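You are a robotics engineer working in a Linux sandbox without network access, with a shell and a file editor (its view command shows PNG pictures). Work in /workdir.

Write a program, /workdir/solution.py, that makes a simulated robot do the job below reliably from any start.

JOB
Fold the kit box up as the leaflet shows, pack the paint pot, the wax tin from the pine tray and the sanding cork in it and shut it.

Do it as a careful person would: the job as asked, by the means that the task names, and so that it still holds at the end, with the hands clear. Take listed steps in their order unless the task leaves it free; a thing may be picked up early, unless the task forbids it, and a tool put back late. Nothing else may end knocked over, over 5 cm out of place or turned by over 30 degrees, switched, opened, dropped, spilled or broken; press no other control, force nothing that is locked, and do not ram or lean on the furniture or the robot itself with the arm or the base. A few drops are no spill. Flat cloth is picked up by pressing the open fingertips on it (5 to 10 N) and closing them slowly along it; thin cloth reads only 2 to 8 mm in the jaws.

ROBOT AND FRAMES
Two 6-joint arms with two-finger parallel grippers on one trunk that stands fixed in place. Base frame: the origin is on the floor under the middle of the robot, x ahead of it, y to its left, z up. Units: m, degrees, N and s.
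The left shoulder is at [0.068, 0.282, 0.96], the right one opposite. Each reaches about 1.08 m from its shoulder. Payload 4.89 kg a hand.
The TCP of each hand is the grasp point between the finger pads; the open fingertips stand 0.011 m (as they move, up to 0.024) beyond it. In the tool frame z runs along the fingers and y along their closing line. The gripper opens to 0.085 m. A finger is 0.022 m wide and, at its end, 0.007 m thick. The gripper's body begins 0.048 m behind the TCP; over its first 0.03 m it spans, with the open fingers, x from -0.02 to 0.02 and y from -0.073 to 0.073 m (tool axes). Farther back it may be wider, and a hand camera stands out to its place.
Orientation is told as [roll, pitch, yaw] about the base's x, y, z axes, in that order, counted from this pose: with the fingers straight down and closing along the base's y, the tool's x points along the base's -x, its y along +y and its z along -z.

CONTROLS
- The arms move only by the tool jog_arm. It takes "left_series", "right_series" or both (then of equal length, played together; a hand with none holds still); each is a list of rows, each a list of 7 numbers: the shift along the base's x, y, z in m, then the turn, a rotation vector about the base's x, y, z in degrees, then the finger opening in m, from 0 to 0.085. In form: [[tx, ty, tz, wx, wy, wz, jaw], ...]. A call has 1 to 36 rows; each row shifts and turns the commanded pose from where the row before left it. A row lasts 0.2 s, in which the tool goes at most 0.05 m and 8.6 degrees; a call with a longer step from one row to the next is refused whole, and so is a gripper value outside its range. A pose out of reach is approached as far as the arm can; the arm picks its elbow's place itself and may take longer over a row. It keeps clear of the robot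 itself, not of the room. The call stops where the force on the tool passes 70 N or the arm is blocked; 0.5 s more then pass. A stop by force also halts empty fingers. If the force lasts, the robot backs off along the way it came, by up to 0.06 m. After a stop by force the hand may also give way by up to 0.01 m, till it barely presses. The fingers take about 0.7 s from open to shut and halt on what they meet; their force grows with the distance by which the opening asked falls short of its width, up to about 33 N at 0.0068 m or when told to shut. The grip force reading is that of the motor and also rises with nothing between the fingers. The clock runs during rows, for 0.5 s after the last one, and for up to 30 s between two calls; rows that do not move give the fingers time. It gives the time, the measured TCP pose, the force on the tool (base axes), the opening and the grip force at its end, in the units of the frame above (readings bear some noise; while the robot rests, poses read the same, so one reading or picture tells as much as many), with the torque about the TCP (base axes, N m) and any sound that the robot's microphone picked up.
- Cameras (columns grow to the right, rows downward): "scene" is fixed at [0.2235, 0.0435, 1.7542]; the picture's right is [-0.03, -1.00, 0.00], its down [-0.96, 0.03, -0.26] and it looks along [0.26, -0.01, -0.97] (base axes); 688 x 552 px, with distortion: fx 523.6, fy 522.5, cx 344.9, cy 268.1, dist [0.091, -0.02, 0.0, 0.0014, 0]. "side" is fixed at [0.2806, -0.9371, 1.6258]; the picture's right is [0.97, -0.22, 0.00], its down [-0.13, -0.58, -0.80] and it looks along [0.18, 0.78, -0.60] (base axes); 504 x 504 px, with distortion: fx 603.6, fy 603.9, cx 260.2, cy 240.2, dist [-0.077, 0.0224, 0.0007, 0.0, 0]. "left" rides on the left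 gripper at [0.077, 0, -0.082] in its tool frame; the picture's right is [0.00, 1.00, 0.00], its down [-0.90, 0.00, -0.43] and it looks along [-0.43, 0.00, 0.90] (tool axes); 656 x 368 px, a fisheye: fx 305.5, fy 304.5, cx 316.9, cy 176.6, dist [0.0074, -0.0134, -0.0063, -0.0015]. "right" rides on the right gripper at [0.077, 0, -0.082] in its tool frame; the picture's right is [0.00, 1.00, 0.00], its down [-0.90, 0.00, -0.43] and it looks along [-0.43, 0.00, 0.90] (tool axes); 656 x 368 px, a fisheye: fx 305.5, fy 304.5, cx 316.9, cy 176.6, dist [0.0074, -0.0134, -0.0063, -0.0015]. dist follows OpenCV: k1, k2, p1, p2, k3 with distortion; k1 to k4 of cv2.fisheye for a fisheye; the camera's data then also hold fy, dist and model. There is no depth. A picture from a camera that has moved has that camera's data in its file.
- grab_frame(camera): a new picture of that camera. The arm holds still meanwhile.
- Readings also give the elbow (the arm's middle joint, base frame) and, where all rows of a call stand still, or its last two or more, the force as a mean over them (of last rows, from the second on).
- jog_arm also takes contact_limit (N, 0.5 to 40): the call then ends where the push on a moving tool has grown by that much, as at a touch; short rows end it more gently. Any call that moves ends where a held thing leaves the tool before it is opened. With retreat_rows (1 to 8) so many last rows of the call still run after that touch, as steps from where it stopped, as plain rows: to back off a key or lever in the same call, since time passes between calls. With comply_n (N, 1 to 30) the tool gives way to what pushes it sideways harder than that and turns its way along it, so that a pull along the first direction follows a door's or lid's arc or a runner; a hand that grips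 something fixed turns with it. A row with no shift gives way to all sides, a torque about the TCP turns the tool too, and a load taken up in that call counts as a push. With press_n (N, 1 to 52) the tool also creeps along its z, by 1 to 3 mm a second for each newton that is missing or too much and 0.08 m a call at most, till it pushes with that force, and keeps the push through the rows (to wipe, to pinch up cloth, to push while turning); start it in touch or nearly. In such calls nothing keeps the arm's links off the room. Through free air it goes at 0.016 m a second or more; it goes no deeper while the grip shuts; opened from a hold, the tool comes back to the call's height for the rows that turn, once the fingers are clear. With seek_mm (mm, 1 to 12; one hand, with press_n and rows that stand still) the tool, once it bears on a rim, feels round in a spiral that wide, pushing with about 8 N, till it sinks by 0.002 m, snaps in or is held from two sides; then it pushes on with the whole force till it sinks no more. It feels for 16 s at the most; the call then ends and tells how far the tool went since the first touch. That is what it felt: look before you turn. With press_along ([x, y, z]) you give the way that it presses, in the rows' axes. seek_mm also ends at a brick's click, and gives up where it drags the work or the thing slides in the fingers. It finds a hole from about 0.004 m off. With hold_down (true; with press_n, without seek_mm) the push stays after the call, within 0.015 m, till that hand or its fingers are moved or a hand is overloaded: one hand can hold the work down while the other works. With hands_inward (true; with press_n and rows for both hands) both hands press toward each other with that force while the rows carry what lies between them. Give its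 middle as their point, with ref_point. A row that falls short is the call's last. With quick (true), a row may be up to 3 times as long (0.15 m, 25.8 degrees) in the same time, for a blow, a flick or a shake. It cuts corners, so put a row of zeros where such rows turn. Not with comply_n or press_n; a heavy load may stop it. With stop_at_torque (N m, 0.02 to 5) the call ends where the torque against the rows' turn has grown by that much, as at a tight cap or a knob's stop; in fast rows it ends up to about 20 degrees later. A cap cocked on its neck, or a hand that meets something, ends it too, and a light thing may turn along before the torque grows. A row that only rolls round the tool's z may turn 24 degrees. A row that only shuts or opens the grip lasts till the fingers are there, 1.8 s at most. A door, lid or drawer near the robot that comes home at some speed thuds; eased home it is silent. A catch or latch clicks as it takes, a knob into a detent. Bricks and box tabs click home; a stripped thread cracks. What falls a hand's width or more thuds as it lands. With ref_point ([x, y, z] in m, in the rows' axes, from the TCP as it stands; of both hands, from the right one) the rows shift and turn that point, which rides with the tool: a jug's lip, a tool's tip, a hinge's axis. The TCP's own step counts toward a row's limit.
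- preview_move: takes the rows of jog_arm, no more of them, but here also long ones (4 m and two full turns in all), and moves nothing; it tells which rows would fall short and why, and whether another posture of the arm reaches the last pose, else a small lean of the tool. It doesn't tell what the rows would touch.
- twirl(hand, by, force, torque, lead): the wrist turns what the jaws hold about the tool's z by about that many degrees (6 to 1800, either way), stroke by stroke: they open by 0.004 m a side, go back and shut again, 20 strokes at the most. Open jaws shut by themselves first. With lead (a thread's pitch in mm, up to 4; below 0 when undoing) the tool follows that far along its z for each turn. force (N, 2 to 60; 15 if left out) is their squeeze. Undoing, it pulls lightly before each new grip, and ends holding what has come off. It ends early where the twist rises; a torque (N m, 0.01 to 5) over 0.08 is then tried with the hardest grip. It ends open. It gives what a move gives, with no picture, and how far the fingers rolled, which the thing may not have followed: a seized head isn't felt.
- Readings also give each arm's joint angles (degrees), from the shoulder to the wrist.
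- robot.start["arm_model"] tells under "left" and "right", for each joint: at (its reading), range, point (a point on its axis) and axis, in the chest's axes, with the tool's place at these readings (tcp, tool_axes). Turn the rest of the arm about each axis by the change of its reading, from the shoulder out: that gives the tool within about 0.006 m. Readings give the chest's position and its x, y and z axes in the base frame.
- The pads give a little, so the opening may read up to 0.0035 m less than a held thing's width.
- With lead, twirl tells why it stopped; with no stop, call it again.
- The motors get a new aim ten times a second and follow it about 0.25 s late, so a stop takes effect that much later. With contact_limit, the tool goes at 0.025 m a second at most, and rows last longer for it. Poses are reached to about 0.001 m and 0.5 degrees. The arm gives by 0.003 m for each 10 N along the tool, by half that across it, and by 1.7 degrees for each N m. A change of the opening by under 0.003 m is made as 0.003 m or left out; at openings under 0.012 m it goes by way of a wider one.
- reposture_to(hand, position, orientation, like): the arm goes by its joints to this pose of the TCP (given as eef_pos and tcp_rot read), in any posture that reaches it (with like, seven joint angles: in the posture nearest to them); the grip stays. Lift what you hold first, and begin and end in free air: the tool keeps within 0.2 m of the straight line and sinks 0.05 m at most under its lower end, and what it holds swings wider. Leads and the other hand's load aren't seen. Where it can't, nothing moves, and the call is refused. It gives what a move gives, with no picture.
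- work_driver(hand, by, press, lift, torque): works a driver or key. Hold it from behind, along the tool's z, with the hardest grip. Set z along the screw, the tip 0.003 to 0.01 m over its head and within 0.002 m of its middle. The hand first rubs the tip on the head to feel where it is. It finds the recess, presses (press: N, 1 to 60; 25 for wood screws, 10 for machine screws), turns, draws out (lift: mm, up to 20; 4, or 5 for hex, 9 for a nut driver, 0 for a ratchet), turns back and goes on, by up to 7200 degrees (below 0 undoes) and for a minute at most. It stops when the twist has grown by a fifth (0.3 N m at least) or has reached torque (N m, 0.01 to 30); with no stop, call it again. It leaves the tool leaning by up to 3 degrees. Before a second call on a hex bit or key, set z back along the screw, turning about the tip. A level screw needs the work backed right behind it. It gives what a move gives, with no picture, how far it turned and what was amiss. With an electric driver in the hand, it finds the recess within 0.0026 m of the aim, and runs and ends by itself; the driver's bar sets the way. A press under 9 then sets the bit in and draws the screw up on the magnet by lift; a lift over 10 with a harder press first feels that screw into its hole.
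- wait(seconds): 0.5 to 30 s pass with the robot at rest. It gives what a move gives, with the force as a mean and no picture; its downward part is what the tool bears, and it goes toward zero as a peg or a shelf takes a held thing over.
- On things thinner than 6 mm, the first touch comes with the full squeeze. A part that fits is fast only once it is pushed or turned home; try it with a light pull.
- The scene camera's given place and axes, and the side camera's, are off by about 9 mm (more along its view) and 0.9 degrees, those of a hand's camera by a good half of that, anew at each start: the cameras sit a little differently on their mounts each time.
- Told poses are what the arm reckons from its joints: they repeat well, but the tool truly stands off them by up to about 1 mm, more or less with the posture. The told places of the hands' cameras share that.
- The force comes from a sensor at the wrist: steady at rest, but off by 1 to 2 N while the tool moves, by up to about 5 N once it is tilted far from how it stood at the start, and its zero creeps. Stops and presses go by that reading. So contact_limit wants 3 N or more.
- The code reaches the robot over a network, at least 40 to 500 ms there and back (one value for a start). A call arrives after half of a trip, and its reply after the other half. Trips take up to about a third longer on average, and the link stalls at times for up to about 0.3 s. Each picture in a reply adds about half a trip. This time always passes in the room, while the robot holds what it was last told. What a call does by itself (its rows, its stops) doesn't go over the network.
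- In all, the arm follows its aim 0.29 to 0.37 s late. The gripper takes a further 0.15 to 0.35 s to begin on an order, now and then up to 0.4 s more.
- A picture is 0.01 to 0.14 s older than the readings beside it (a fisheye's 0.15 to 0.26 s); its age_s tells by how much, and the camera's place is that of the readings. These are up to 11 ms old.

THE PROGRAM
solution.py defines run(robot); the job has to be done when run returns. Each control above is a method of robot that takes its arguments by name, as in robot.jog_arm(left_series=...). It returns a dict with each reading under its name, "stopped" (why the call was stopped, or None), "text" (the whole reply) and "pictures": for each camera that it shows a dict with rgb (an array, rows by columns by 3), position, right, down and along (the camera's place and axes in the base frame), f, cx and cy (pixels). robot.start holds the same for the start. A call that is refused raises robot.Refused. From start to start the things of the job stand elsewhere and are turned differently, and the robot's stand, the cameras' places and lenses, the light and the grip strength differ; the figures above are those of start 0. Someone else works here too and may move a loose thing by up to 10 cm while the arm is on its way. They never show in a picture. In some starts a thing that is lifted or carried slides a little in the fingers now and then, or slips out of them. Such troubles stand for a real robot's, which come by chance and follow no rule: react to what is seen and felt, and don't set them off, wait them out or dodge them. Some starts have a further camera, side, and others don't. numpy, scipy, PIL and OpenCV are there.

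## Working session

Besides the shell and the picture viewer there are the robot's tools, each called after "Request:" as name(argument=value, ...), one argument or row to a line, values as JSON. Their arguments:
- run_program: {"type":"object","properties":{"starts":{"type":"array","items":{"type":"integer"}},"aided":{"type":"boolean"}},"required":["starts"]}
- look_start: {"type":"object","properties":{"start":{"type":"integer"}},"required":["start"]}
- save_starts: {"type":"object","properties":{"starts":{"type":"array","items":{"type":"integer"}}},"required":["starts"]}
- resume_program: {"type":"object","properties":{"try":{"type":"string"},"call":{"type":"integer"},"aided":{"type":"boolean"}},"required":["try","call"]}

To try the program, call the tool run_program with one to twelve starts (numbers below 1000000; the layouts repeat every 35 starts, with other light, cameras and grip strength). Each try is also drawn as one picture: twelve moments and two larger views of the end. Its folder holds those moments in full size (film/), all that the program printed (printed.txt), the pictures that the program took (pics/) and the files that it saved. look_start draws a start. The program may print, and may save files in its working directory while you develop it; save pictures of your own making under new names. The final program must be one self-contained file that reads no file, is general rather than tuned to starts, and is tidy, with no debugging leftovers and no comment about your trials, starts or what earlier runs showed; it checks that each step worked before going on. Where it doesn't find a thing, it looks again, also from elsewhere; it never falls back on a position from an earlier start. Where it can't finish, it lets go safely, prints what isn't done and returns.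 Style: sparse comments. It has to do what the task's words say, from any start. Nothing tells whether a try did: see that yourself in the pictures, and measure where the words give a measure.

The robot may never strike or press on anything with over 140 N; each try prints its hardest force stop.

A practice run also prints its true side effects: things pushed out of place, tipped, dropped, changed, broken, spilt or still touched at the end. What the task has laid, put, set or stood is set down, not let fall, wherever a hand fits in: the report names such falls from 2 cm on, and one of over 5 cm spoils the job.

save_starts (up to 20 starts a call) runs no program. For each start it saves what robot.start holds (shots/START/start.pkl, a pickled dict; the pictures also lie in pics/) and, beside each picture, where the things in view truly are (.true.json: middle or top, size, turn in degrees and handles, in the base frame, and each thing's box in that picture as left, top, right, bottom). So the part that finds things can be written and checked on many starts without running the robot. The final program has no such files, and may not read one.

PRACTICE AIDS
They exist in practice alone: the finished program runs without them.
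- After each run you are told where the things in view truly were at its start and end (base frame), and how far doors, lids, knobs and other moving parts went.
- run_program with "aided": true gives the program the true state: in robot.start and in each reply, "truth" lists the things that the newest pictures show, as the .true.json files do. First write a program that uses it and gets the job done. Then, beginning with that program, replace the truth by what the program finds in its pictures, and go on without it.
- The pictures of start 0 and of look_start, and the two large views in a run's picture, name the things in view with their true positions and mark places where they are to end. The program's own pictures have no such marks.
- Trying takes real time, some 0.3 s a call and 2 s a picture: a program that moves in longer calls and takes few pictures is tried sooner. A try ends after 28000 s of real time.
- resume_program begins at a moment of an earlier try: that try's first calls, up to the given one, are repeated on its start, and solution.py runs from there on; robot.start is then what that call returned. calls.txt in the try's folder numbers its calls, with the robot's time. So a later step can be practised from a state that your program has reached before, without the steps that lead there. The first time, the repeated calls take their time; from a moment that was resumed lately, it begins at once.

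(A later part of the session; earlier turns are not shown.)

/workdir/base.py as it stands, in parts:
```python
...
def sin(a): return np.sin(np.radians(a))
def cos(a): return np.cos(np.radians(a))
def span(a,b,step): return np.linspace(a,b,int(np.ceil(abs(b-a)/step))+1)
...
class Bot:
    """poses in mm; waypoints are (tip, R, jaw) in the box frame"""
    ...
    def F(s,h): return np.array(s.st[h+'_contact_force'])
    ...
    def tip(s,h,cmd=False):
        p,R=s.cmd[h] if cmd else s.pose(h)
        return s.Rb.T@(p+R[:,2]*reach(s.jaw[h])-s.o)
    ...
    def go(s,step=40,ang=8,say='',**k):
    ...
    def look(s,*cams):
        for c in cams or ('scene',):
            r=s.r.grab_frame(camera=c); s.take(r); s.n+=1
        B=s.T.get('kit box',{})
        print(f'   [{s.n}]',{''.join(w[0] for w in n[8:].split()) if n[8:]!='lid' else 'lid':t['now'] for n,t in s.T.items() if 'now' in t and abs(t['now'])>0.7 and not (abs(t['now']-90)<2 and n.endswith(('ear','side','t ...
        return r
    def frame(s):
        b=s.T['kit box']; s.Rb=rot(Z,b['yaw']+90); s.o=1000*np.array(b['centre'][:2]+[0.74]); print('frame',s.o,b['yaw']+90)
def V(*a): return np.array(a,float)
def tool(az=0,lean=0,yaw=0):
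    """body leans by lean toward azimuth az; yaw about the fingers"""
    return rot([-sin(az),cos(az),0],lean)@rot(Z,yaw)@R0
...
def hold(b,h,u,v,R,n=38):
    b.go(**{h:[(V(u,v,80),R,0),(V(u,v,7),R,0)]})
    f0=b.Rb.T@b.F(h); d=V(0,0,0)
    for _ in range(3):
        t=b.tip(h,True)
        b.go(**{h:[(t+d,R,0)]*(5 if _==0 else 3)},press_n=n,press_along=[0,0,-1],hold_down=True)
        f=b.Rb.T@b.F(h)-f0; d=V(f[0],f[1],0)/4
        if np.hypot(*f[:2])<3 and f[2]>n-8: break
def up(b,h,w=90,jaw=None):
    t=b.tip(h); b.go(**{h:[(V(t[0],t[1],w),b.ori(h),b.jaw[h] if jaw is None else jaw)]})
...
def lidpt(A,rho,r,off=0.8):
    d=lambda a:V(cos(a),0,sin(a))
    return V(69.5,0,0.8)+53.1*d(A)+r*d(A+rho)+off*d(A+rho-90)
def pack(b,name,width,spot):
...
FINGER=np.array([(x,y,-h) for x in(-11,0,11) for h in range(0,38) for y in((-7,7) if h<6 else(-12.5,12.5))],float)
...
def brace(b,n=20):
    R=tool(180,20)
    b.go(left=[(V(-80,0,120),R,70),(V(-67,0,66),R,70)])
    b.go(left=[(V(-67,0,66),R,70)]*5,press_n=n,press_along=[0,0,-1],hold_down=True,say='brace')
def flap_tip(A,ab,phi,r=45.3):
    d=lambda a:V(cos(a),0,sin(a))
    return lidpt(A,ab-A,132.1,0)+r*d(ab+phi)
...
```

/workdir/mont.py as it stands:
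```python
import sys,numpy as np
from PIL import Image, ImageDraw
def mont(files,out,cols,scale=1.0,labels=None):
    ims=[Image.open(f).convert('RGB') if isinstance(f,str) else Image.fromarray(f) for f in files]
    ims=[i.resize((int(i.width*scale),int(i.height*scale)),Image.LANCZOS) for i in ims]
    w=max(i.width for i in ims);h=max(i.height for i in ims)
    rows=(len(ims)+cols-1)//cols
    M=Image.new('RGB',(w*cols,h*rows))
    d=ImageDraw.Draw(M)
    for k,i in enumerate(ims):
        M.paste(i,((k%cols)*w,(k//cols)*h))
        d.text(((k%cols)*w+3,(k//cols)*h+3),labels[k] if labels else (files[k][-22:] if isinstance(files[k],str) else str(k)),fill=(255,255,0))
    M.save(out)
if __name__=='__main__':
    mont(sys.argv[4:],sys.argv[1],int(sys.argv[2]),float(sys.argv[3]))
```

View /workdir/m0.png

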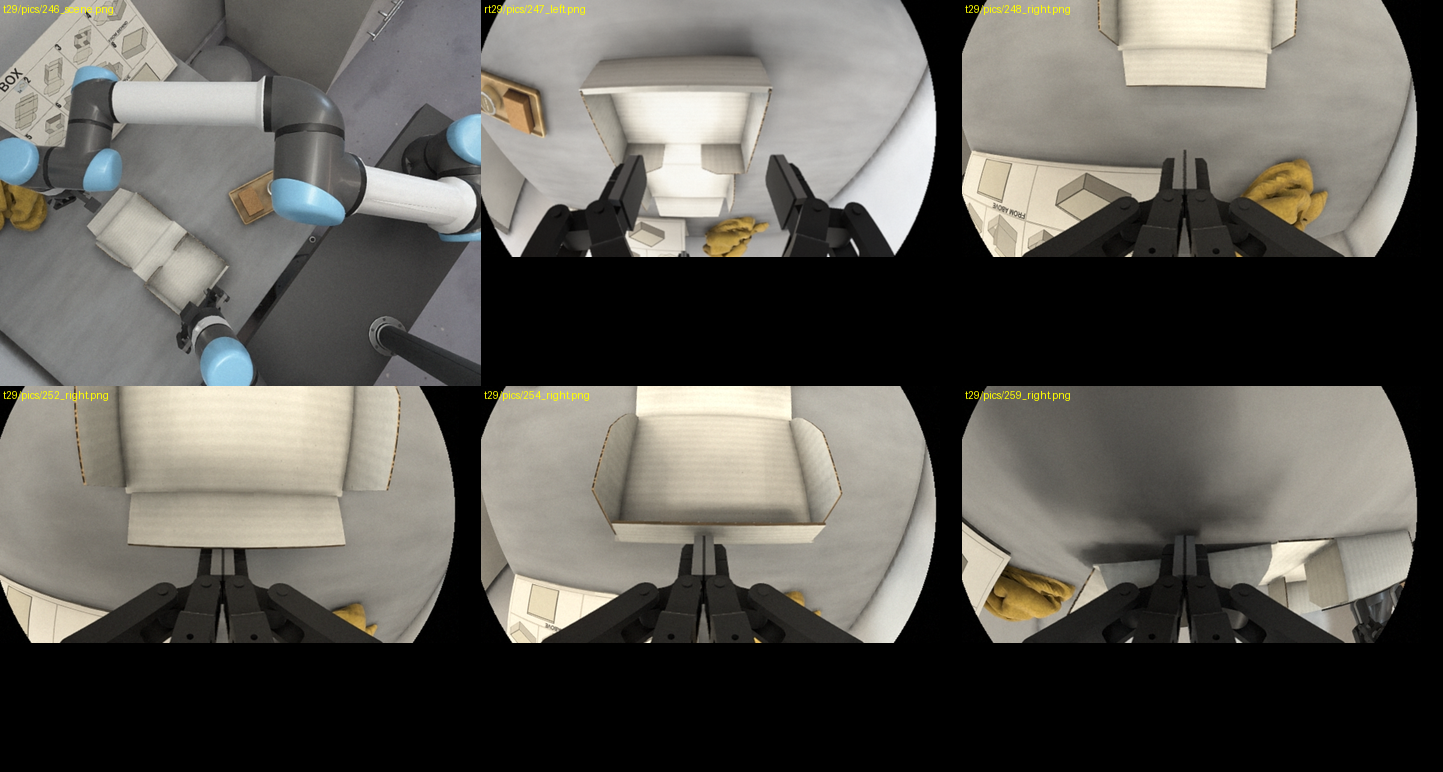

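```bash
cd /workdir && cat > e.py <<'EOF'
def run(robot):
    b=Bot(robot); b.frame(); R=tool()
    brace(b)
    def at(ab,phi):
        p=flap_tip(0.25*ab,ab,phi)-16*Z if ab+phi<90 else flap_tip(0.25*ab,ab,phi,29)
        return p+V(12,-10,0),R,0
    way=[at(0,phi) for phi in (35,45,55,65,72)]+[at(ab,min(88,72+ab/2)) for ab in span(0,90,6)[1:]]
    b.go(right=[(way[0][0]+X*5,R,0)]+way[:12],say='flap'); b.look('right')
    b.go(right=way[12:]+way[-1:]*10,say='lift'); b.look('right')
    t=way[-1][0]
    b.go(right=[(t+V(20,0,20),R,0),(t+V(60,0,40),R,0),(t+V(60,-100,40),R,0)]); b.look('right')
    def rod3(ab,out=0):
        A=np.interp(ab,[25,45,75,100],[5,15,40,64])
        R=tool(-90,38,90); v=-72; n=V(sin(ab),0,-cos(ab))
        pts=FINGER@R.T; pts=pts[pts[:,1]+v>-80.5]
        p=lidpt(A,ab-A,58)-n*(pts@n).min()+(v-out)*Y
        return p,R,0
    p,R,j=rod3(25,35); p[2]=9
    b.go(right=[(V(200,-150,190),tool(-90,10,50),0),(p+V(0,-10,80),R,0),(p,R,0)])
    b.go(right=[(p+V(0,35,0),R,0)],step=8,say='in'); b.look('right')
    for a,c in((25,60),(60,100)):
        b.go(right=[rod3(x) for x in span(a,c,5)[1:]],say='up'); b.look('right')
    R=tool(-60,38,90); n=V(1,0,0)
    def low(A,rho,r):
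        n=V(sin(A+rho),0,-cos(A+rho)); pts=FINGER@R.T
        return lidpt(A,rho,r)-n*(pts@n).min()-55*Y,R,0
    b.go(right=[low(66,36,40),low(75,32,20),low(85,30,6),low(90,30,4)]+[low(90,30,4)]*25,step=8,say='wall'); b.look('right')
    p=low(90,30,4)[0]
    b.go(right=[(p+V(20,-15,0),R,0),(p+V(35,-50,0),R,0),(p+V(35,-70,60),R,0)],step=8); b.look('right')
    b.go(left=[(V(-80,0,120),tool(180,20),70),(V(-40,200,170),tool(),70)],right=[(V(0,-200,160),tool(),0)])
    b.look('scene','side'); b.frame()
    for a in(('paint pot',46,(-27,32)),('wax tin',52,(35,29)),('sanding cork',45,(0,-32))): pack(b,*a)
    b.look('scene','side')
EOF
cat base.py e.py > solution.py
```

```text
(no output)
```

Request:
resume_program(
  try="023_start29",
  call=207,
  aided=true,
)

```text
start 29: the program ran to its end; ended at 497 s after 52 calls; force stops 0; side effects: none; picture: runs/024_start29/film.png
truly, at the start (base frame, m): kit box middle [0.446, 0.186, 0.741], turned -90.0 degrees; paint pot middle [0.308, -0.203, 0.756], turned -24.0 degrees; kit box inside top [0.447, 0.186, 0.742], turned -90.0 degrees; wax tin middle [0.339, -0.134, 0.754], turned -24.0 degrees; sanding cork middle [0.371, -0.063, 0.754], turned -24.0 degrees; kit box left lid wing middle [0.638, 0.286, 0.741], turned to 0.0 degrees (shut 90.0, open 0.0); kit box lid middle [0.635, 0.186, 0.741], turned to 0.0 degrees (shut 90.0, open 0.0); kit box left back ear middle [0.542, 0.296, 0.741], turned to 0.0 degrees (shut 90.0, open 0.0); kit box back wall middle [0.542, 0.186, 0.741], turned to -0.0 degrees (shut 90.0, open 0.0); kit box lid flap middle [0.723, 0.186, 0.741], turned to 0.0 degrees (shut 90.0, open 0.0); kit box right lid wing middle [0.638, 0.085, 0.741], turned to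 0.0 degrees (shut 90.0, open 0.0); kit box right back ear middle [0.541, 0.076, 0.741], turned to 0.0 degrees (shut 90.0, open 0.0); kit box left side middle [0.446, 0.296, 0.741], turned to -0.0 degrees (shut 90.0, open 0.0); pine tray middle [0.34, -0.132, 0.746], turned -24.0 degrees; yellow t-shirt middle [0.889, 0.306, 0.775], its own corners (two of the hem, then the upper outer ends) [[0.913, 0.246, 0.741], [0.866, 0.297, 0.741], [0.9, 0.412, 0.741], [0.928, 0.33, 0.741]], the middle of its top edge [0.91, 0.322, 0.817], 17% lying open; kit box right side middle [0.446, 0.076, 0.741], turned to -0.0 degrees (shut 90.0, open 0.0)
truly, at the end (base frame, m): kit box middle [0.374, 0.19, 0.741], turned -96.0 degrees; paint pot middle [0.35, 0.225, 0.754], turned -96.0 degrees; kit box inside top [0.375, 0.19, 0.742], turned -96.0 degrees; wax tin middle [0.413, 0.215, 0.752], turned -96.0 degrees; sanding cork middle [0.371, 0.157, 0.752], turned -6.0 degrees; kit box wall top middle [0.306, 0.197, 0.794], turned to 88.5 degrees (shut 90.0, open 0.0); kit box right side middle [0.365, 0.106, 0.768], turned to 89.3 degrees (shut 90.0, open 0.0); kit box right back ear middle [0.435, 0.128, 0.768], turned to 90.2 degrees (shut 90.0, open 0.0); kit box inner wall middle [0.309, 0.196, 0.768], turned to 90.7 degrees (shut 90.0, open 0.0); kit box front wall middle [0.304, 0.197, 0.768], turned to 89.5 degrees (shut 90.0, open 0.0); kit box left back ear middle [0.446, 0.238, 0.768], turned to 90.1 degrees (shut 90.0, open 0.0); kit box left side middle [0.382, 0.273, 0.768], turned to 89.2 degrees (shut 90.0, open 0.0); kit box right lid wing middle [0.509, 0.095, 0.814], turned to 87.8 degrees (shut 90.0, open 0.0); kit box back wall middle [0.469, 0.18, 0.743],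 turned to 4.0 degrees (shut 90.0, open 0.0); kit box lid middle [0.532, 0.174, 0.8], turned to 52.6 degrees (shut 90.0, open 0.0); kit box lid flap middle [0.562, 0.171, 0.876], turned to 49.5 degrees (shut 90.0, open 0.0)
truly, parts that move: kit box left lid wing turns from 90 (shut) to 0 (open) degrees: 0 at the start, 0 to 147.5 on the way, 87.1 at the end; kit box lid turns from 90 (shut) to 0 (open) degrees: 0 at the start, 0 to 103.8 on the way, 52.6 at the end; kit box left back ear turns from 90 (shut) to 0 (open) degrees: 0 at the start, 0 to 142.3 on the way, 90.1 at the end; kit box back wall turns from 90 (shut) to 0 (open) degrees: -0 at the start, -0.3 to 17.6 on the way, 4 at the end; kit box lid flap turns from 90 (shut) to 0 (open) degrees: 0 at the start, 0 to 95.3 on the way, 49.5 at the end; kit box right lid wing turns from 90 (shut) to 0 (open) degrees: 0 at the start, 0 to 148.8 on the way, 87.8 at the end; kit box right back ear turns from 90 (shut) to 0 (open) degrees: 0 at the start, 0 to 141.8 on the way, 90.2 at the end; kit box left side turns from 90 (shut) to 0 (open) degrees: -0 at the start, -0 to 89.3 on the way, 89.2 at the end
jaw 67.6 stopped in row 4 (left hand): the held thing left the tool; the comman 
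[20] 440.6  r tip [  82.6 -143.   130.4] err [ 86.2  45.6 -32.8] F [-1.3  0.   0. ] jaw 0.0 stopped in row 4 (left hand): the held thing left the tool; the comman 
   [23] {'lf': 49.5, 'rlw': 87.8, 'lid': 52.6, 'llw': 87.1, 'bw': 4.0} [-8.  0.  1.] -96.0 0
frame [374. 190. 740.] -6.0
paint pot [0.046, 0.046, 0.025] [ -24.6 -397.7   16. ] -24.0
   [25] {'lf': 49.5, 'rlw': 87.8, 'lid': 52.6, 'llw': 87.1, 'bw': 4.0} [0. 0. 1.] -96.0 0
[27] 451.6 grip r tip [ -24.7 -397.6   14.1] err [-0.2  0.1  0.1] F [-0.4 -0.  -0.6] jaw 46.0  
[28] 456.6 over r tip [-27.8  32.4  18.4] err [-0.8  0.4  0.4] F [-0.   0.3 -0.2] jaw 46.0  
[29] 458.4 down r tip [-27.6  32.6  12.2] err [-0.7  0.6  6.2] F [-0.1  0.1  0.6] jaw 46.0 stopped in row 6 (right hand): the force on the tool changed by as muc 
[30] 460.3 open r tip [-27.7  32.6  12.3] err [-0.1  0.1  0.1] F [-0.1 -0.1  0.1] jaw 52.0  
   [32] {'lf': 49.5, 'rlw': 87.8, 'lid': 52.6, 'llw': 87.1, 'bw': 4.0} [0. 0. 1.] -96.0 0
wax tin [0.052, 0.052, 0.02] [  -0.9 -325.9   14. ] -24.0
   [34] {'lf': 49.5, 'rlw': 87.8, 'lid': 52.6, 'llw': 87.1, 'bw': 4.0} [0. 0. 1.] -96.0 0
[36] 469.3 grip r tip [  -1.  -326.2   14.9] err [-0.1 -0.1  0.9] F [-0.5  0.1 -0.1] jaw 52.0  
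[37] 473.7 over r tip [35.5 29.  18.2] err [ 0.6 -0.   0.2] F [-0.6  0.1 -0.4] jaw 52.0  
[38] 475.8 down r tip [35.3 29.  12.8] err [ 0.4 -0.   6.8] F [-0.5  0.3  0.4] jaw 52.0 stopped in row 6 (right hand): the force on the tool changed by as muc 
[39] 477.7 open r tip [35.5 29.1 12.6] err [ 0.2  0.2 -0.2] F [-0.6  0.1  0. ] jaw 58.3  
   [41] {'lf': 49.5, 'rlw': 87.8, 'lid': 52.6, 'llw': 87.1, 'bw': 4.0} [0. 0. 1.] -96.0 0
sanding cork [0.07, 0.045, 0.02] [  23.5 -251.9   14. ] -24.0
   [43] {'lf': 49.5, 'rlw': 87.8, 'lid': 52.6, 'llw': 87.1, 'bw': 4.0} [0. 0. 1.] -96.0 0
[45] 487.4 grip r tip [  23.9 -251.9   14. ] err [0.4 0.1 0. ] F [-0.4  0.3  0. ] jaw 44.9  
[46] 491.0 over r tip [  0.3 -32.5  17.8] err [ 0.3 -0.4 -0.2] F [-0.2 -0.3 -0.1] jaw 44.9  
[47] 492.8 down r tip [  0.8 -32.6  11.7] err [ 0.7 -0.6  5.7] F [-0.3  0.3  1. ] jaw 44.9 stopped in row 5 (right hand): the force on the tool changed by as muc 
[48] 494.7 open r tip [  0.7 -32.8  11.9] err [-0.1 -0.1  0.1] F [-0.1  0.1  0.3] jaw 50.8  
   [50] {'lf': 49.5, 'rlw': 87.8, 'lid': 52.6, 'llw': 87.1, 'bw': 4.0} [0. 0. 1.] -96.0 0
   [52] {'lf': 49.5, 'rlw': 87.8, 'lid': 52.6, 'llw': 87.1, 'bw': 4.0} [0. 0. 1.] -96.0 0
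```

```bash
cd /workdir && cut -c1-220 runs/024_start29/printed.txt | head -22; ls runs/024_start29/pics | grep png | head -9;  python3 mont.py m0.png 3 0.7 $(ls runs/024_start29/pics/*.png | head -9)
```

```text
frame [382. 190. 740.] 0.0
[2] 402.3 brace l tip [-66.8  -0.3  54.7] err [  0.1  -0.3 -11.3] F [-1.2  1.6 19.4] jaw 72.0  
[3] 406.1 flap r tip [213.5 -10.  121.7] err [ 0.3 -0.1  0.6] F [0.8 0.5 0.2] jaw 0.0  
   [4] {'lf': 90.0, 'rlw': 87.8, 'lid': 28.4, 'llw': 87.1} [0. 0. 1.] -90.0 0
[5] 410.9 lift r tip [101.2  -9.4 154.4] err [-0.4  0.5  0.2] F [ 0.8 -0.2  0.6] jaw 0.0  
   [6] {'lf': 68.5, 'rlw': 87.8, 'lid': 82.0, 'llw': 87.1} [0. 0. 1.] -90.0 0
   [8] {'lf': 49.9, 'rlw': 87.8, 'lid': 82.0, 'llw': 87.1} [0. 0. 1.] -90.0 0
[10] 420.8 in r tip [187.7 -71.5   8.8] err [-0.6  0.6 -0.1] F [-1.1 -0.4  0. ] jaw 0.0  
   [11] {'lf': 49.9, 'rlw': 87.8, 'lid': 35.2, 'llw': 87.1} [0. 0. 1.] -90.0 0
[12] 423.4 up r tip [167.3 -71.3  61.7] err [-0.5  0.8 -1. ] F [-1.  -0.7 -0.4] jaw 0.0  
   [13] {'lf': 49.8, 'rlw': 87.8, 'lid': 58.9, 'llw': 87.1, 'bw': 6.9} [0. 0. 2.] -90.0 1
[14] 426.1 up r tip [100.8 -73.5 112. ] err [ 5.7 -1.5  4.2] F [15.2 -4.6  8.3] jaw 0.0  
   [15] {'lf': 49.8, 'rlw': 87.8, 'lid': 89.2, 'lbe': 98.5, 'llw': 87.1, 'rbe': 97.6, 'bw': 14.8} [-2. -1.  6.] -91.0 4
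[16] 434.3 wall r tip [ 89.5 -59.   78.6] err [13.6 -4.2 16.6] F [ 28.9 -12.8  31.6] jaw 0.0  
   [17] {'lf': 49.7, 'rlw': 106.8, 'lid': 103.8, 'lbe': 142.3, 'llw': 87.1, 'rbe': 141.8, 'bw': 16.4} [-11.   2.   1.] -95.0 0
   [19] {'lf': 49.5, 'rlw': 87.8, 'lid': 53.6, 'llw': 87.1, 'bw': 4.0} [-9.  1.  1.] -96.0 0
[20] 440.6  l tip [-70.7   0.1  68.1] err [ -36.1 -199.9 -102.8] F [-0.1  0.2 -0.5] jaw 67.6 stopped in row 4 (left hand): the held thing left the tool; the comman 
[20] 440.6  r tip [  82.6 -143.   130.4] err [ 86.2  45.6 -32.8] F [-1.3  0.   0. ] jaw 0.0 stopped in row 4 (left hand): the held thing left the tool; the comman 
   [23] {'lf': 49.5, 'rlw': 87.8, 'lid': 52.6, 'llw': 87.1, 'bw': 4.0} [-8.  0.  1.] -96.0 0
frame [374. 190. 740.] -6.0
paint pot [0.046, 0.046, 0.025] [ -24.6 -397.7   16. ] -24.0
   [25] {'lf': 49.5, 'rlw': 87.8, 'lid': 52.6, 'llw': 87.1, 'bw': 4.0} [0. 0. 1.] -96.0 0
249_right.png
253_right.png
256_right.png
258_right.png
261_right.png
263_right.png
265_right.png
268_right.png
270_right.png
```

View /workdir/m0.png

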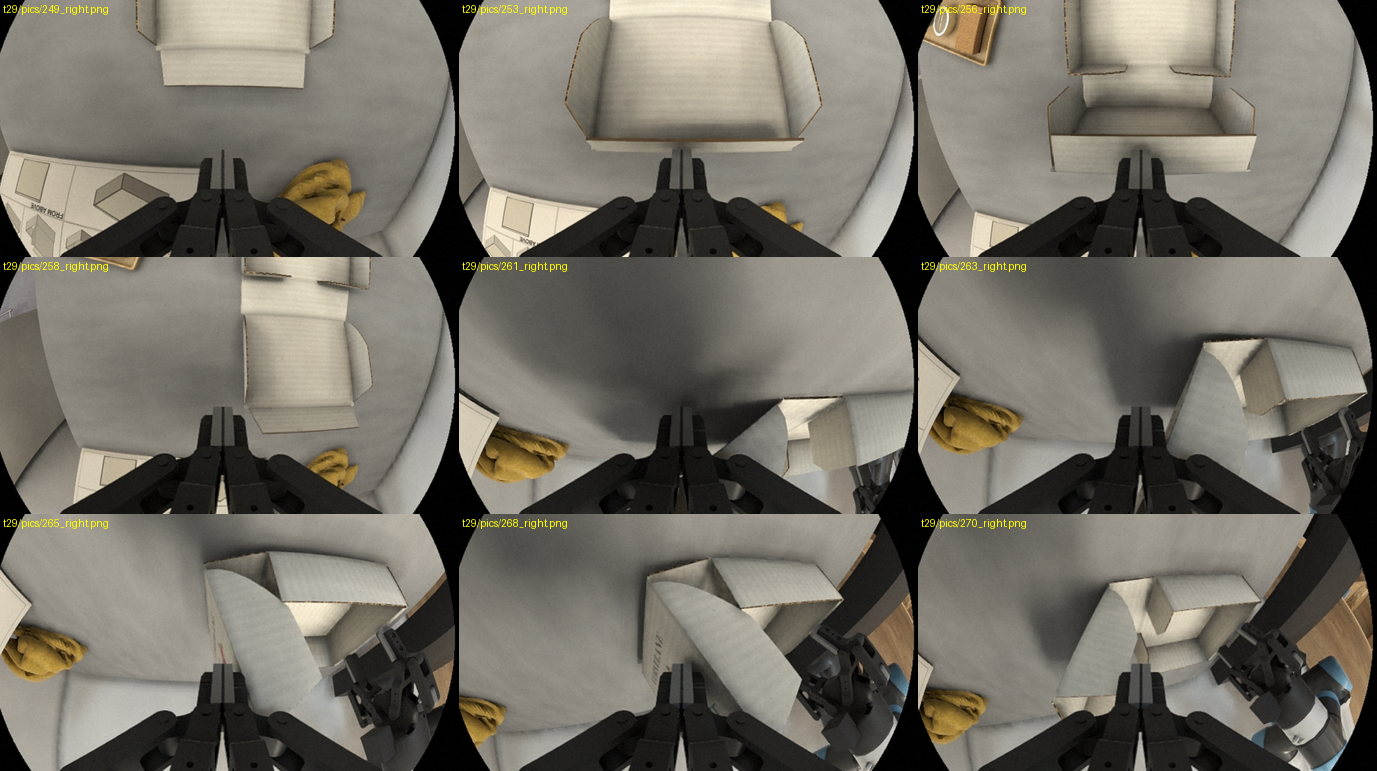

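```bash
cd /workdir
cat >> base.py <<'EOF'
def under(A,rho,r,v,R):
    n=V(sin(A+rho),0,-cos(A+rho)); pts=FINGER@R.T; pts=pts[pts[:,1]+v>-80.5]
    k=np.argmin(pts@n); p=lidpt(A,rho,r)-pts[k]*V(1,0,1)+v*Y
    return p,R,0
EOF
cat > e.py <<'EOF'
def run(robot):
    b=Bot(robot); b.frame(); h='right'
    R=tool(yaw=90); RL=tool(180,15)
    b.go(left=[(V(-25,10,120),RL,0)],right=[(V(200,-100,130),tool(yaw=45),0),(V(110,-100,110),R,0)])
    hold(b,'left',-22,10,RL)
    p=V(110,-83.5-11-5,0); out=-Y; push=7
    b.go(right=[(p+90*Z,R,0),(p+5*Z,R,0)])
    f0=b.Rb.T@b.F(h)
    b.go(right=[(p-6*Z,R,0)],step=2,contact_limit=4)
    p[2]=b.tip(h)[2]-0.5
    t=p-out*5
    b.go(right=[(p,R,0),(t,R,0)],step=3)
    for _ in range(5):
        f=b.Rb.T@b.F(h)-f0; print(f)
        if f@out>push-1.5: break
        t=t-out*min(3,(push-f@out)/3.3)
        b.go(right=[(t,R,0)],step=1.5)
    way=[(V(69.5+40.5*cos(a),t[1],t[2]+40.5*sin(a)),R,0) for a in span(0,54,6)[1:]]
    b.go(right=way[:4],say='lift'); b.look(h)
    b.go(right=way[4:]+way[-1:]*10,say='lift'); b.look(h)
    t=way[-1][0]
    b.go(right=[(t+V(0,-12,0),R,0),(t+V(0,-50,30),R,0)]); b.look(h)
    R=tool(-90,36,90)
    def at(A):
        I=lambda *y:np.interp(A,[10,25,50,75,90],y)
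        return under(A,I(0,10,16,16,8),I(55,45,38,30,8),I(-79,-76,-72,-68,-66),R)
    p=at(10)[0]; p[2]=8; print(p)
    b.go(right=[(p+V(0,-45,60),R,0),(p+V(0,-30,0),R,0)])
    b.go(right=[(p,R,0)],step=8,say='in'); b.look(h)
    for a,c in((15,50),(50,90)):
        b.go(right=[at(x) for x in span(a,c,5)[1:]],say='up'); b.look(h)
    b.go(right=[at(90)]*25)
    p=at(90)[0]
    b.go(right=[(p+V(20,-5,-5),R,0),(p+V(35,-50,-5),R,0),(p+V(35,-70,60),R,0)],step=8); b.look(h)
    up(b,'left',100)
    b.go(left=[(V(-40,200,170),tool(),70)],right=[(V(0,-200,160),tool(),0)])
    b.look('scene','side'); b.frame()
    for a in(('paint pot',46,(-27,32)),('wax tin',52,(35,29)),('sanding cork',45,(0,-32))): pack(b,*a)
    b.look('scene','side')
EOF
cat base.py e.py > solution.py
```

```text
(no output)
```

Request:
resume_program(
  try="023_start29",
  call=207,
  aided=true,
)

```text
start 29: the program ran to its end; ended at 500 s after 58 calls; force stops 0; side effects: none; picture: runs/025_start29/film.png
truly, at the start (base frame, m): kit box middle [0.446, 0.186, 0.741], turned -90.0 degrees; paint pot middle [0.308, -0.203, 0.756], turned -24.0 degrees; kit box inside top [0.447, 0.186, 0.742], turned -90.0 degrees; wax tin middle [0.339, -0.134, 0.754], turned -24.0 degrees; sanding cork middle [0.371, -0.063, 0.754], turned -24.0 degrees; kit box left lid wing middle [0.638, 0.286, 0.741], turned to 0.0 degrees (shut 90.0, open 0.0); kit box lid middle [0.635, 0.186, 0.741], turned to 0.0 degrees (shut 90.0, open 0.0); kit box left back ear middle [0.542, 0.296, 0.741], turned to 0.0 degrees (shut 90.0, open 0.0); kit box back wall middle [0.542, 0.186, 0.741], turned to -0.0 degrees (shut 90.0, open 0.0); kit box lid flap middle [0.723, 0.186, 0.741], turned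 to 0.0 degrees (shut 90.0, open 0.0); kit box right lid wing middle [0.638, 0.085, 0.741], turned to 0.0 degrees (shut 90.0, open 0.0); kit box right back ear middle [0.541, 0.076, 0.741], turned to 0.0 degrees (shut 90.0, open 0.0); kit box left side middle [0.446, 0.296, 0.741], turned to -0.0 degrees (shut 90.0, open 0.0); pine tray middle [0.34, -0.132, 0.746], turned -24.0 degrees; yellow t-shirt middle [0.889, 0.306, 0.775], its own corners (two of the hem, then the upper outer ends) [[0.913, 0.246, 0.741], [0.866, 0.297, 0.741], [0.9, 0.412, 0.741], [0.928, 0.33, 0.741]], the middle of its top edge [0.91, 0.322, 0.817], 17% lying open; kit box right side middle [0.446, 0.076, 0.741], turned to -0.0 degrees (shut 90.0, open 0.0)
truly, at the end (base frame, m): kit box middle [0.382, 0.19, 0.741], turned -90.0 degrees; paint pot middle [0.355, 0.222, 0.754], turned -90.0 degrees; kit box inside top [0.383, 0.19, 0.742], turned -90.0 degrees; wax tin middle [0.417, 0.22, 0.752], turned -90.0 degrees; sanding cork middle [0.382, 0.157, 0.752], turned 0.0 degrees; kit box wall top middle [0.314, 0.191, 0.794], turned to 88.5 degrees (shut 90.0, open 0.0); kit box right side middle [0.382, 0.106, 0.768], turned to 89.3 degrees (shut 90.0, open 0.0); kit box right back ear middle [0.449, 0.134, 0.768], turned to 89.8 degrees (shut 90.0, open 0.0); kit box front wall middle [0.312, 0.191, 0.768], turned to 89.5 degrees (shut 90.0, open 0.0); kit box left back ear middle [0.45, 0.245, 0.768], turned to 89.6 degrees (shut 90.0, open 0.0); kit box left side middle [0.382, 0.274, 0.768], turned to 89.3 degrees (shut 90.0, open 0.0); kit box back wall middle [0.478, 0.19, 0.741], turned to 0.0 degrees (shut 90.0, open 0.0); kit box right lid wing middle [0.574, 0.109, 0.761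], turned to 87.8 degrees (shut 90.0, open 0.0); kit box lid middle [0.571, 0.189, 0.741], turned to -0.0 degrees (shut 90.0, open 0.0); kit box left lid wing middle [0.575, 0.27, 0.761], turned to 87.1 degrees (shut 90.0, open 0.0); kit box lid flap middle [0.651, 0.189, 0.758], turned to 48.4 degrees (shut 90.0, open 0.0)
truly, parts that move: kit box left lid wing turns from 90 (shut) to 0 (open) degrees: 0 at the start, 0 to 87.1 on the way, 87.1 at the end; kit box lid turns from 90 (shut) to 0 (open) degrees: 0 at the start, 0 to 0 on the way, -0 at the end; kit box left back ear turns from 90 (shut) to 0 (open) degrees: 0 at the start, 0 to 89.6 on the way, 89.6 at the end; kit box back wall turns from 90 (shut) to 0 (open) degrees: -0 at the start, -0 to -0 on the way, 0 at the end; kit box lid flap turns from 90 (shut) to 0 (open) degrees: 0 at the start, 0 to 48.8 on the way, 48.4 at the end; kit box right lid wing turns from 90 (shut) to 0 (open) degrees: 0 at the start, 0 to 132.2 on the way, 87.8 at the end; kit box right back ear turns from 90 (shut) to 0 (open) degrees: 0 at the start, 0 to 89.8 on the way, 89.8 at the end; kit box left side turns from 90 (shut) to 0 (open) degrees: -0 at the start, -0 to 89.3 on the way, 89.3 at the end
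.6] jaw 0.0  
   [18] {'lf': 48.4, 'rlw': 132.2, 'llw': 87.1} [0. 0. 1.] -90.0 0
[19] 429.9 up r tip [133.4 -71.   45.6] err [ 1.1  1.1 -0.2] F [-0.9 -0.4  0.4] jaw 0.0  
   [20] {'lf': 48.4, 'rlw': 87.8, 'llw': 87.1} [0. 0. 1.] -90.0 0
[21] 432.7 up r tip [ 82.1 -65.8  63.9] err [0.5 0.2 0.4] F [-0.7 -0.5  0.8] jaw 0.0  
   [22] {'lf': 48.4, 'rlw': 87.8, 'llw': 87.1} [0. 0. 1.] -90.0 0
   [25] {'lf': 48.4, 'rlw': 87.8, 'llw': 87.1} [0. 0. 1.] -90.0 0
   [29] {'lf': 48.4, 'rlw': 87.8, 'llw': 87.1} [0. 0. 1.] -90.0 0
frame [382. 190. 740.] 0.0
paint pot [0.046, 0.046, 0.025] [ -74. -393.   16.] -24.0
   [31] {'lf': 48.4, 'rlw': 87.8, 'llw': 87.1} [0. 0. 1.] -90.0 0
[33] 456.1 grip r tip [ -73.7 -393.    13.6] err [ 0.3  0.  -0.4] F [ 0.5  0.  -0.5] jaw 45.6  
[34] 461.1 over r tip [-27.2  31.7  17.5] err [-0.2 -0.3 -0.5] F [-0.7 -0.4 -0.4] jaw 45.6  
[35] 463.1 down r tip [-26.8  31.8  10.5] err [ 0.2 -0.2  4.5] F [0.  0.2 0.5] jaw 45.6 stopped in row 6 (right hand): the force on the tool changed by as muc 
[36] 464.9 open r tip [-27.   32.   10.8] err [-0.2  0.2  0.3] F [-0.3 -0.2  0.2] jaw 52.0  
   [38] {'lf': 48.4, 'rlw': 87.8, 'llw': 87.1} [0. 0. 1.] -90.0 0
wax tin [0.052, 0.052, 0.02] [ -43. -324.   14.] -24.0
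   [40] {'lf': 48.4, 'rlw': 87.8, 'llw': 87.1} [0. 0. 1.] -90.0 0
[42] 473.8 grip r tip [ -43.3 -323.9   14.4] err [-0.3  0.   0.4] F [-0.2  0.5 -0.3] jaw 52.0  
[43] 478.6 over r tip [34.  29.9 18. ] err [-1.   0.8 -0. ] F [-0.1 -0.2 -0.4] jaw 52.0  
[44] 480.3 down r tip [34.5 29.9 12.3] err [-0.5  0.8  6.3] F [-0.6  0.2  0.5] jaw 52.0 stopped in row 5 (right hand): the force on the tool changed by as muc 
[45] 482.1 open r tip [34.5 29.8 12.2] err [-0.  -0.  -0.1] F [0.  0.2 0.2] jaw 58.3  
   [47] {'lf': 48.4, 'rlw': 87.8, 'llw': 87.1} [0. 0. 1.] -90.0 0
sanding cork [0.07, 0.045, 0.02] [ -11. -253.   14.] -24.0
   [49] {'lf': 48.4, 'rlw': 87.8, 'llw': 87.1} [0. 0. 1.] -90.0 0
[51] 490.1 grip r tip [ -10.7 -253.    14.1] err [0.3 0.1 0.1] F [-0.2  0.1 -0.1] jaw 44.9  
[52] 493.7 over r tip [ -0.2 -32.2  17.6] err [-0.2 -0.2 -0.4] F [-0.1  0.   0.1] jaw 44.9  
[53] 495.5 down r tip [  0.2 -32.5  12.3] err [ 0.2 -0.5  6.3] F [-0.4  0.   1.1] jaw 44.9 stopped in row 6 (right hand): the force on the tool changed by as muc 
[54] 497.4 open r tip [  0.2 -32.4  12.4] err [-0.   0.1  0. ] F [-0.6  0.2  0.1] jaw 50.8  
   [56] {'lf': 48.4, 'rlw': 87.8, 'llw': 87.1} [0. 0. 1.] -90.0 0
   [58] {'lf': 48.4, 'rlw': 87.8, 'llw': 87.1} [0. 0. 1.] -90.0 0
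```

```bash
cd /workdir && cut -c1-200 runs/025_start29/printed.txt | head -28
```

```text
frame [382. 190. 740.] 0.0
[-0.4 -1.3  2.7]
[ 0.5 -4.6  3.2]
[-1.6 -7.1  4.2]
[10] 416.4 lift r tip [107.3 -91.7  15.4] err [ 0.8  0.4 -0.6] F [ 0.  -0.1 -0.4] jaw 0.0  
   [11] {'lf': 48.4, 'rlw': 87.8, 'llw': 87.1} [0. 0. 1.] -90.0 0
[12] 420.6 lift r tip [ 94.2 -92.3  32.2] err [ 0.9 -0.2 -0.1] F [-0.3  0.5  0. ] jaw 0.0  
   [13] {'lf': 48.4, 'rlw': 87.8, 'llw': 87.1} [0. 0. 1.] -90.0 0
   [15] {'lf': 48.4, 'rlw': 87.8, 'llw': 87.1} [0. 0. 1.] -90.0 0
[188.6 -79.    8. ]
[17] 427.4 in r tip [189.3 -78.5   8.1] err [0.7 0.6 0.2] F [-0.3 -2.9  0.6] jaw 0.0  
   [18] {'lf': 48.4, 'rlw': 132.2, 'llw': 87.1} [0. 0. 1.] -90.0 0
[19] 429.9 up r tip [133.4 -71.   45.6] err [ 1.1  1.1 -0.2] F [-0.9 -0.4  0.4] jaw 0.0  
   [20] {'lf': 48.4, 'rlw': 87.8, 'llw': 87.1} [0. 0. 1.] -90.0 0
[21] 432.7 up r tip [ 82.1 -65.8  63.9] err [0.5 0.2 0.4] F [-0.7 -0.5  0.8] jaw 0.0  
   [22] {'lf': 48.4, 'rlw': 87.8, 'llw': 87.1} [0. 0. 1.] -90.0 0
   [25] {'lf': 48.4, 'rlw': 87.8, 'llw': 87.1} [0. 0. 1.] -90.0 0
   [29] {'lf': 48.4, 'rlw': 87.8, 'llw': 87.1} [0. 0. 1.] -90.0 0
frame [382. 190. 740.] 0.0
paint pot [0.046, 0.046, 0.025] [ -74. -393.   16.] -24.0
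   [31] {'lf': 48.4, 'rlw': 87.8, 'llw': 87.1} [0. 0. 1.] -90.0 0
[33] 456.1 grip r tip [ -73.7 -393.    13.6] err [ 0.3  0.  -0.4] F [ 0.5  0.  -0.5] jaw 45.6  
[34] 461.1 over r tip [-27.2  31.7  17.5] err [-0.2 -0.3 -0.5] F [-0.7 -0.4 -0.4] jaw 45.6  
[35] 463.1 down r tip [-26.8  31.8  10.5] err [ 0.2 -0.2  4.5] F [0.  0.2 0.5] jaw 45.6 stopped in row 6 (right hand): the force on the tool changed by as muc 
[36] 464.9 open r tip [-27.   32.   10.8] err [-0.2  0.2  0.3] F [-0.3 -0.2  0.2] jaw 52.0  
   [38] {'lf': 48.4, 'rlw': 87.8, 'llw': 87.1} [0. 0. 1.] -90.0 0
wax tin [0.052, 0.052, 0.02] [ -43. -324.   14.] -24.0
   [40] {'lf': 48.4, 'rlw': 87.8, 'llw': 87.1} [0. 0. 1.] -90.0 0
```

```bash
cd /workdir && python3 mont.py m0.png 2 1 start0/pics/000_side.png start0/pics/000_scene.png runs/025_start29/pics/*side.png
```

```text
(no output)
```

View /workdir/m0.png

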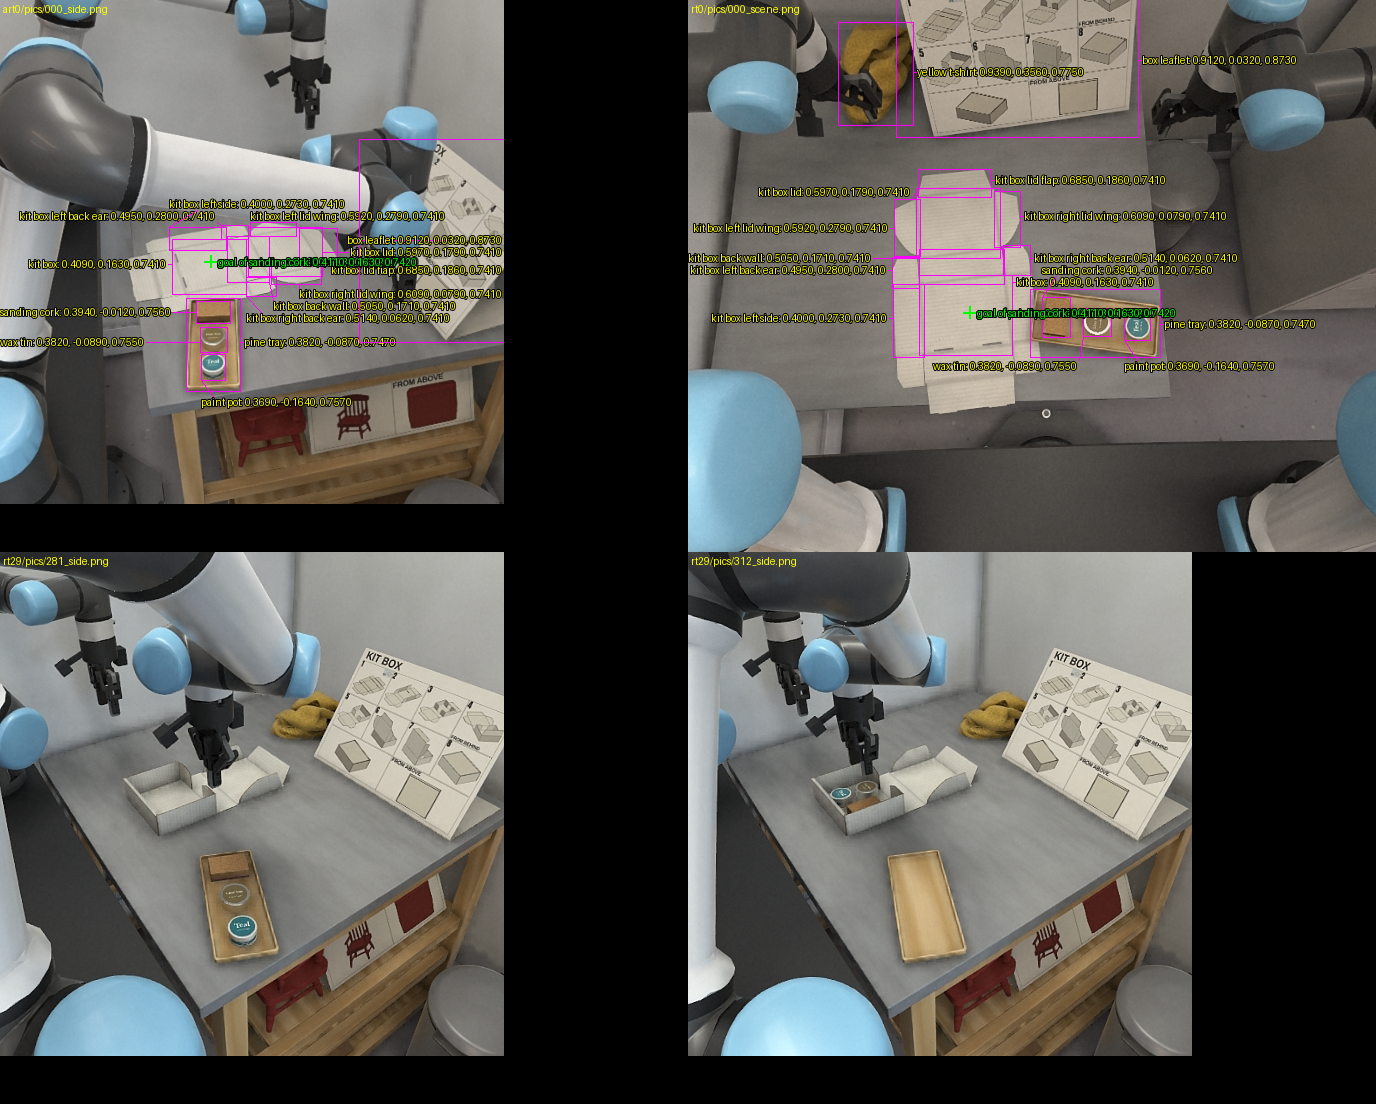

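```bash
cd /workdir
cat > e.py <<'EOF'
def run(robot):
    b=Bot(robot); b.frame(); h='right'
    RL=tool(90,15,-90)
    def at(A,rho,jaw,back=0):
        ab=A+rho; R=tool(0,35-ab)
        return lidpt(A,rho,66,-27)+V(0,-81.3,0)-R[:,2]*back,R,jaw
    b.go(left=[(V(-25,30,130),RL,0)],right=[(V(250,-80,140),tool(),30),at(0,0,30,70)])
    hold(b,'left',-25,30,RL,25)
    b.go(right=[at(0,0,30)],step=20)
    b.go(right=[at(0,0,0)]*2,say='grip'); b.look(h)
    for a,c in((0,45),(45,88)):
        b.go(right=[at(A,-A/20,0) for A in span(a,c,4)[1:]],say='up'); b.look(h)
    b.go(right=[at(88,-4.4,0)]*25,say='dwell')
    b.go(right=[at(A,-A/20,0) for A in span(88,54,4)[1:]],say='down'); b.look(h)
    b.go(right=[at(54,-2.7,30)]*3+[at(54,-2.7,30,50)]); b.look(h)
    t=b.tip(h)
    b.go(right=[(t+V(0,-80,20),tool(),30)])
    up(b,'left',100)
    b.go(left=[(V(-40,200,170),tool(),70)],right=[(V(0,-200,160),tool(),0)])
    b.look('scene','side'); b.frame()
    for a in(('paint pot',46,(-27,32)),('wax tin',52,(35,29)),('sanding cork',45,(0,-32))): pack(b,*a)
    b.look('scene','side')
EOF
cat base.py e.py > solution.py
```

```text
(no output)
```

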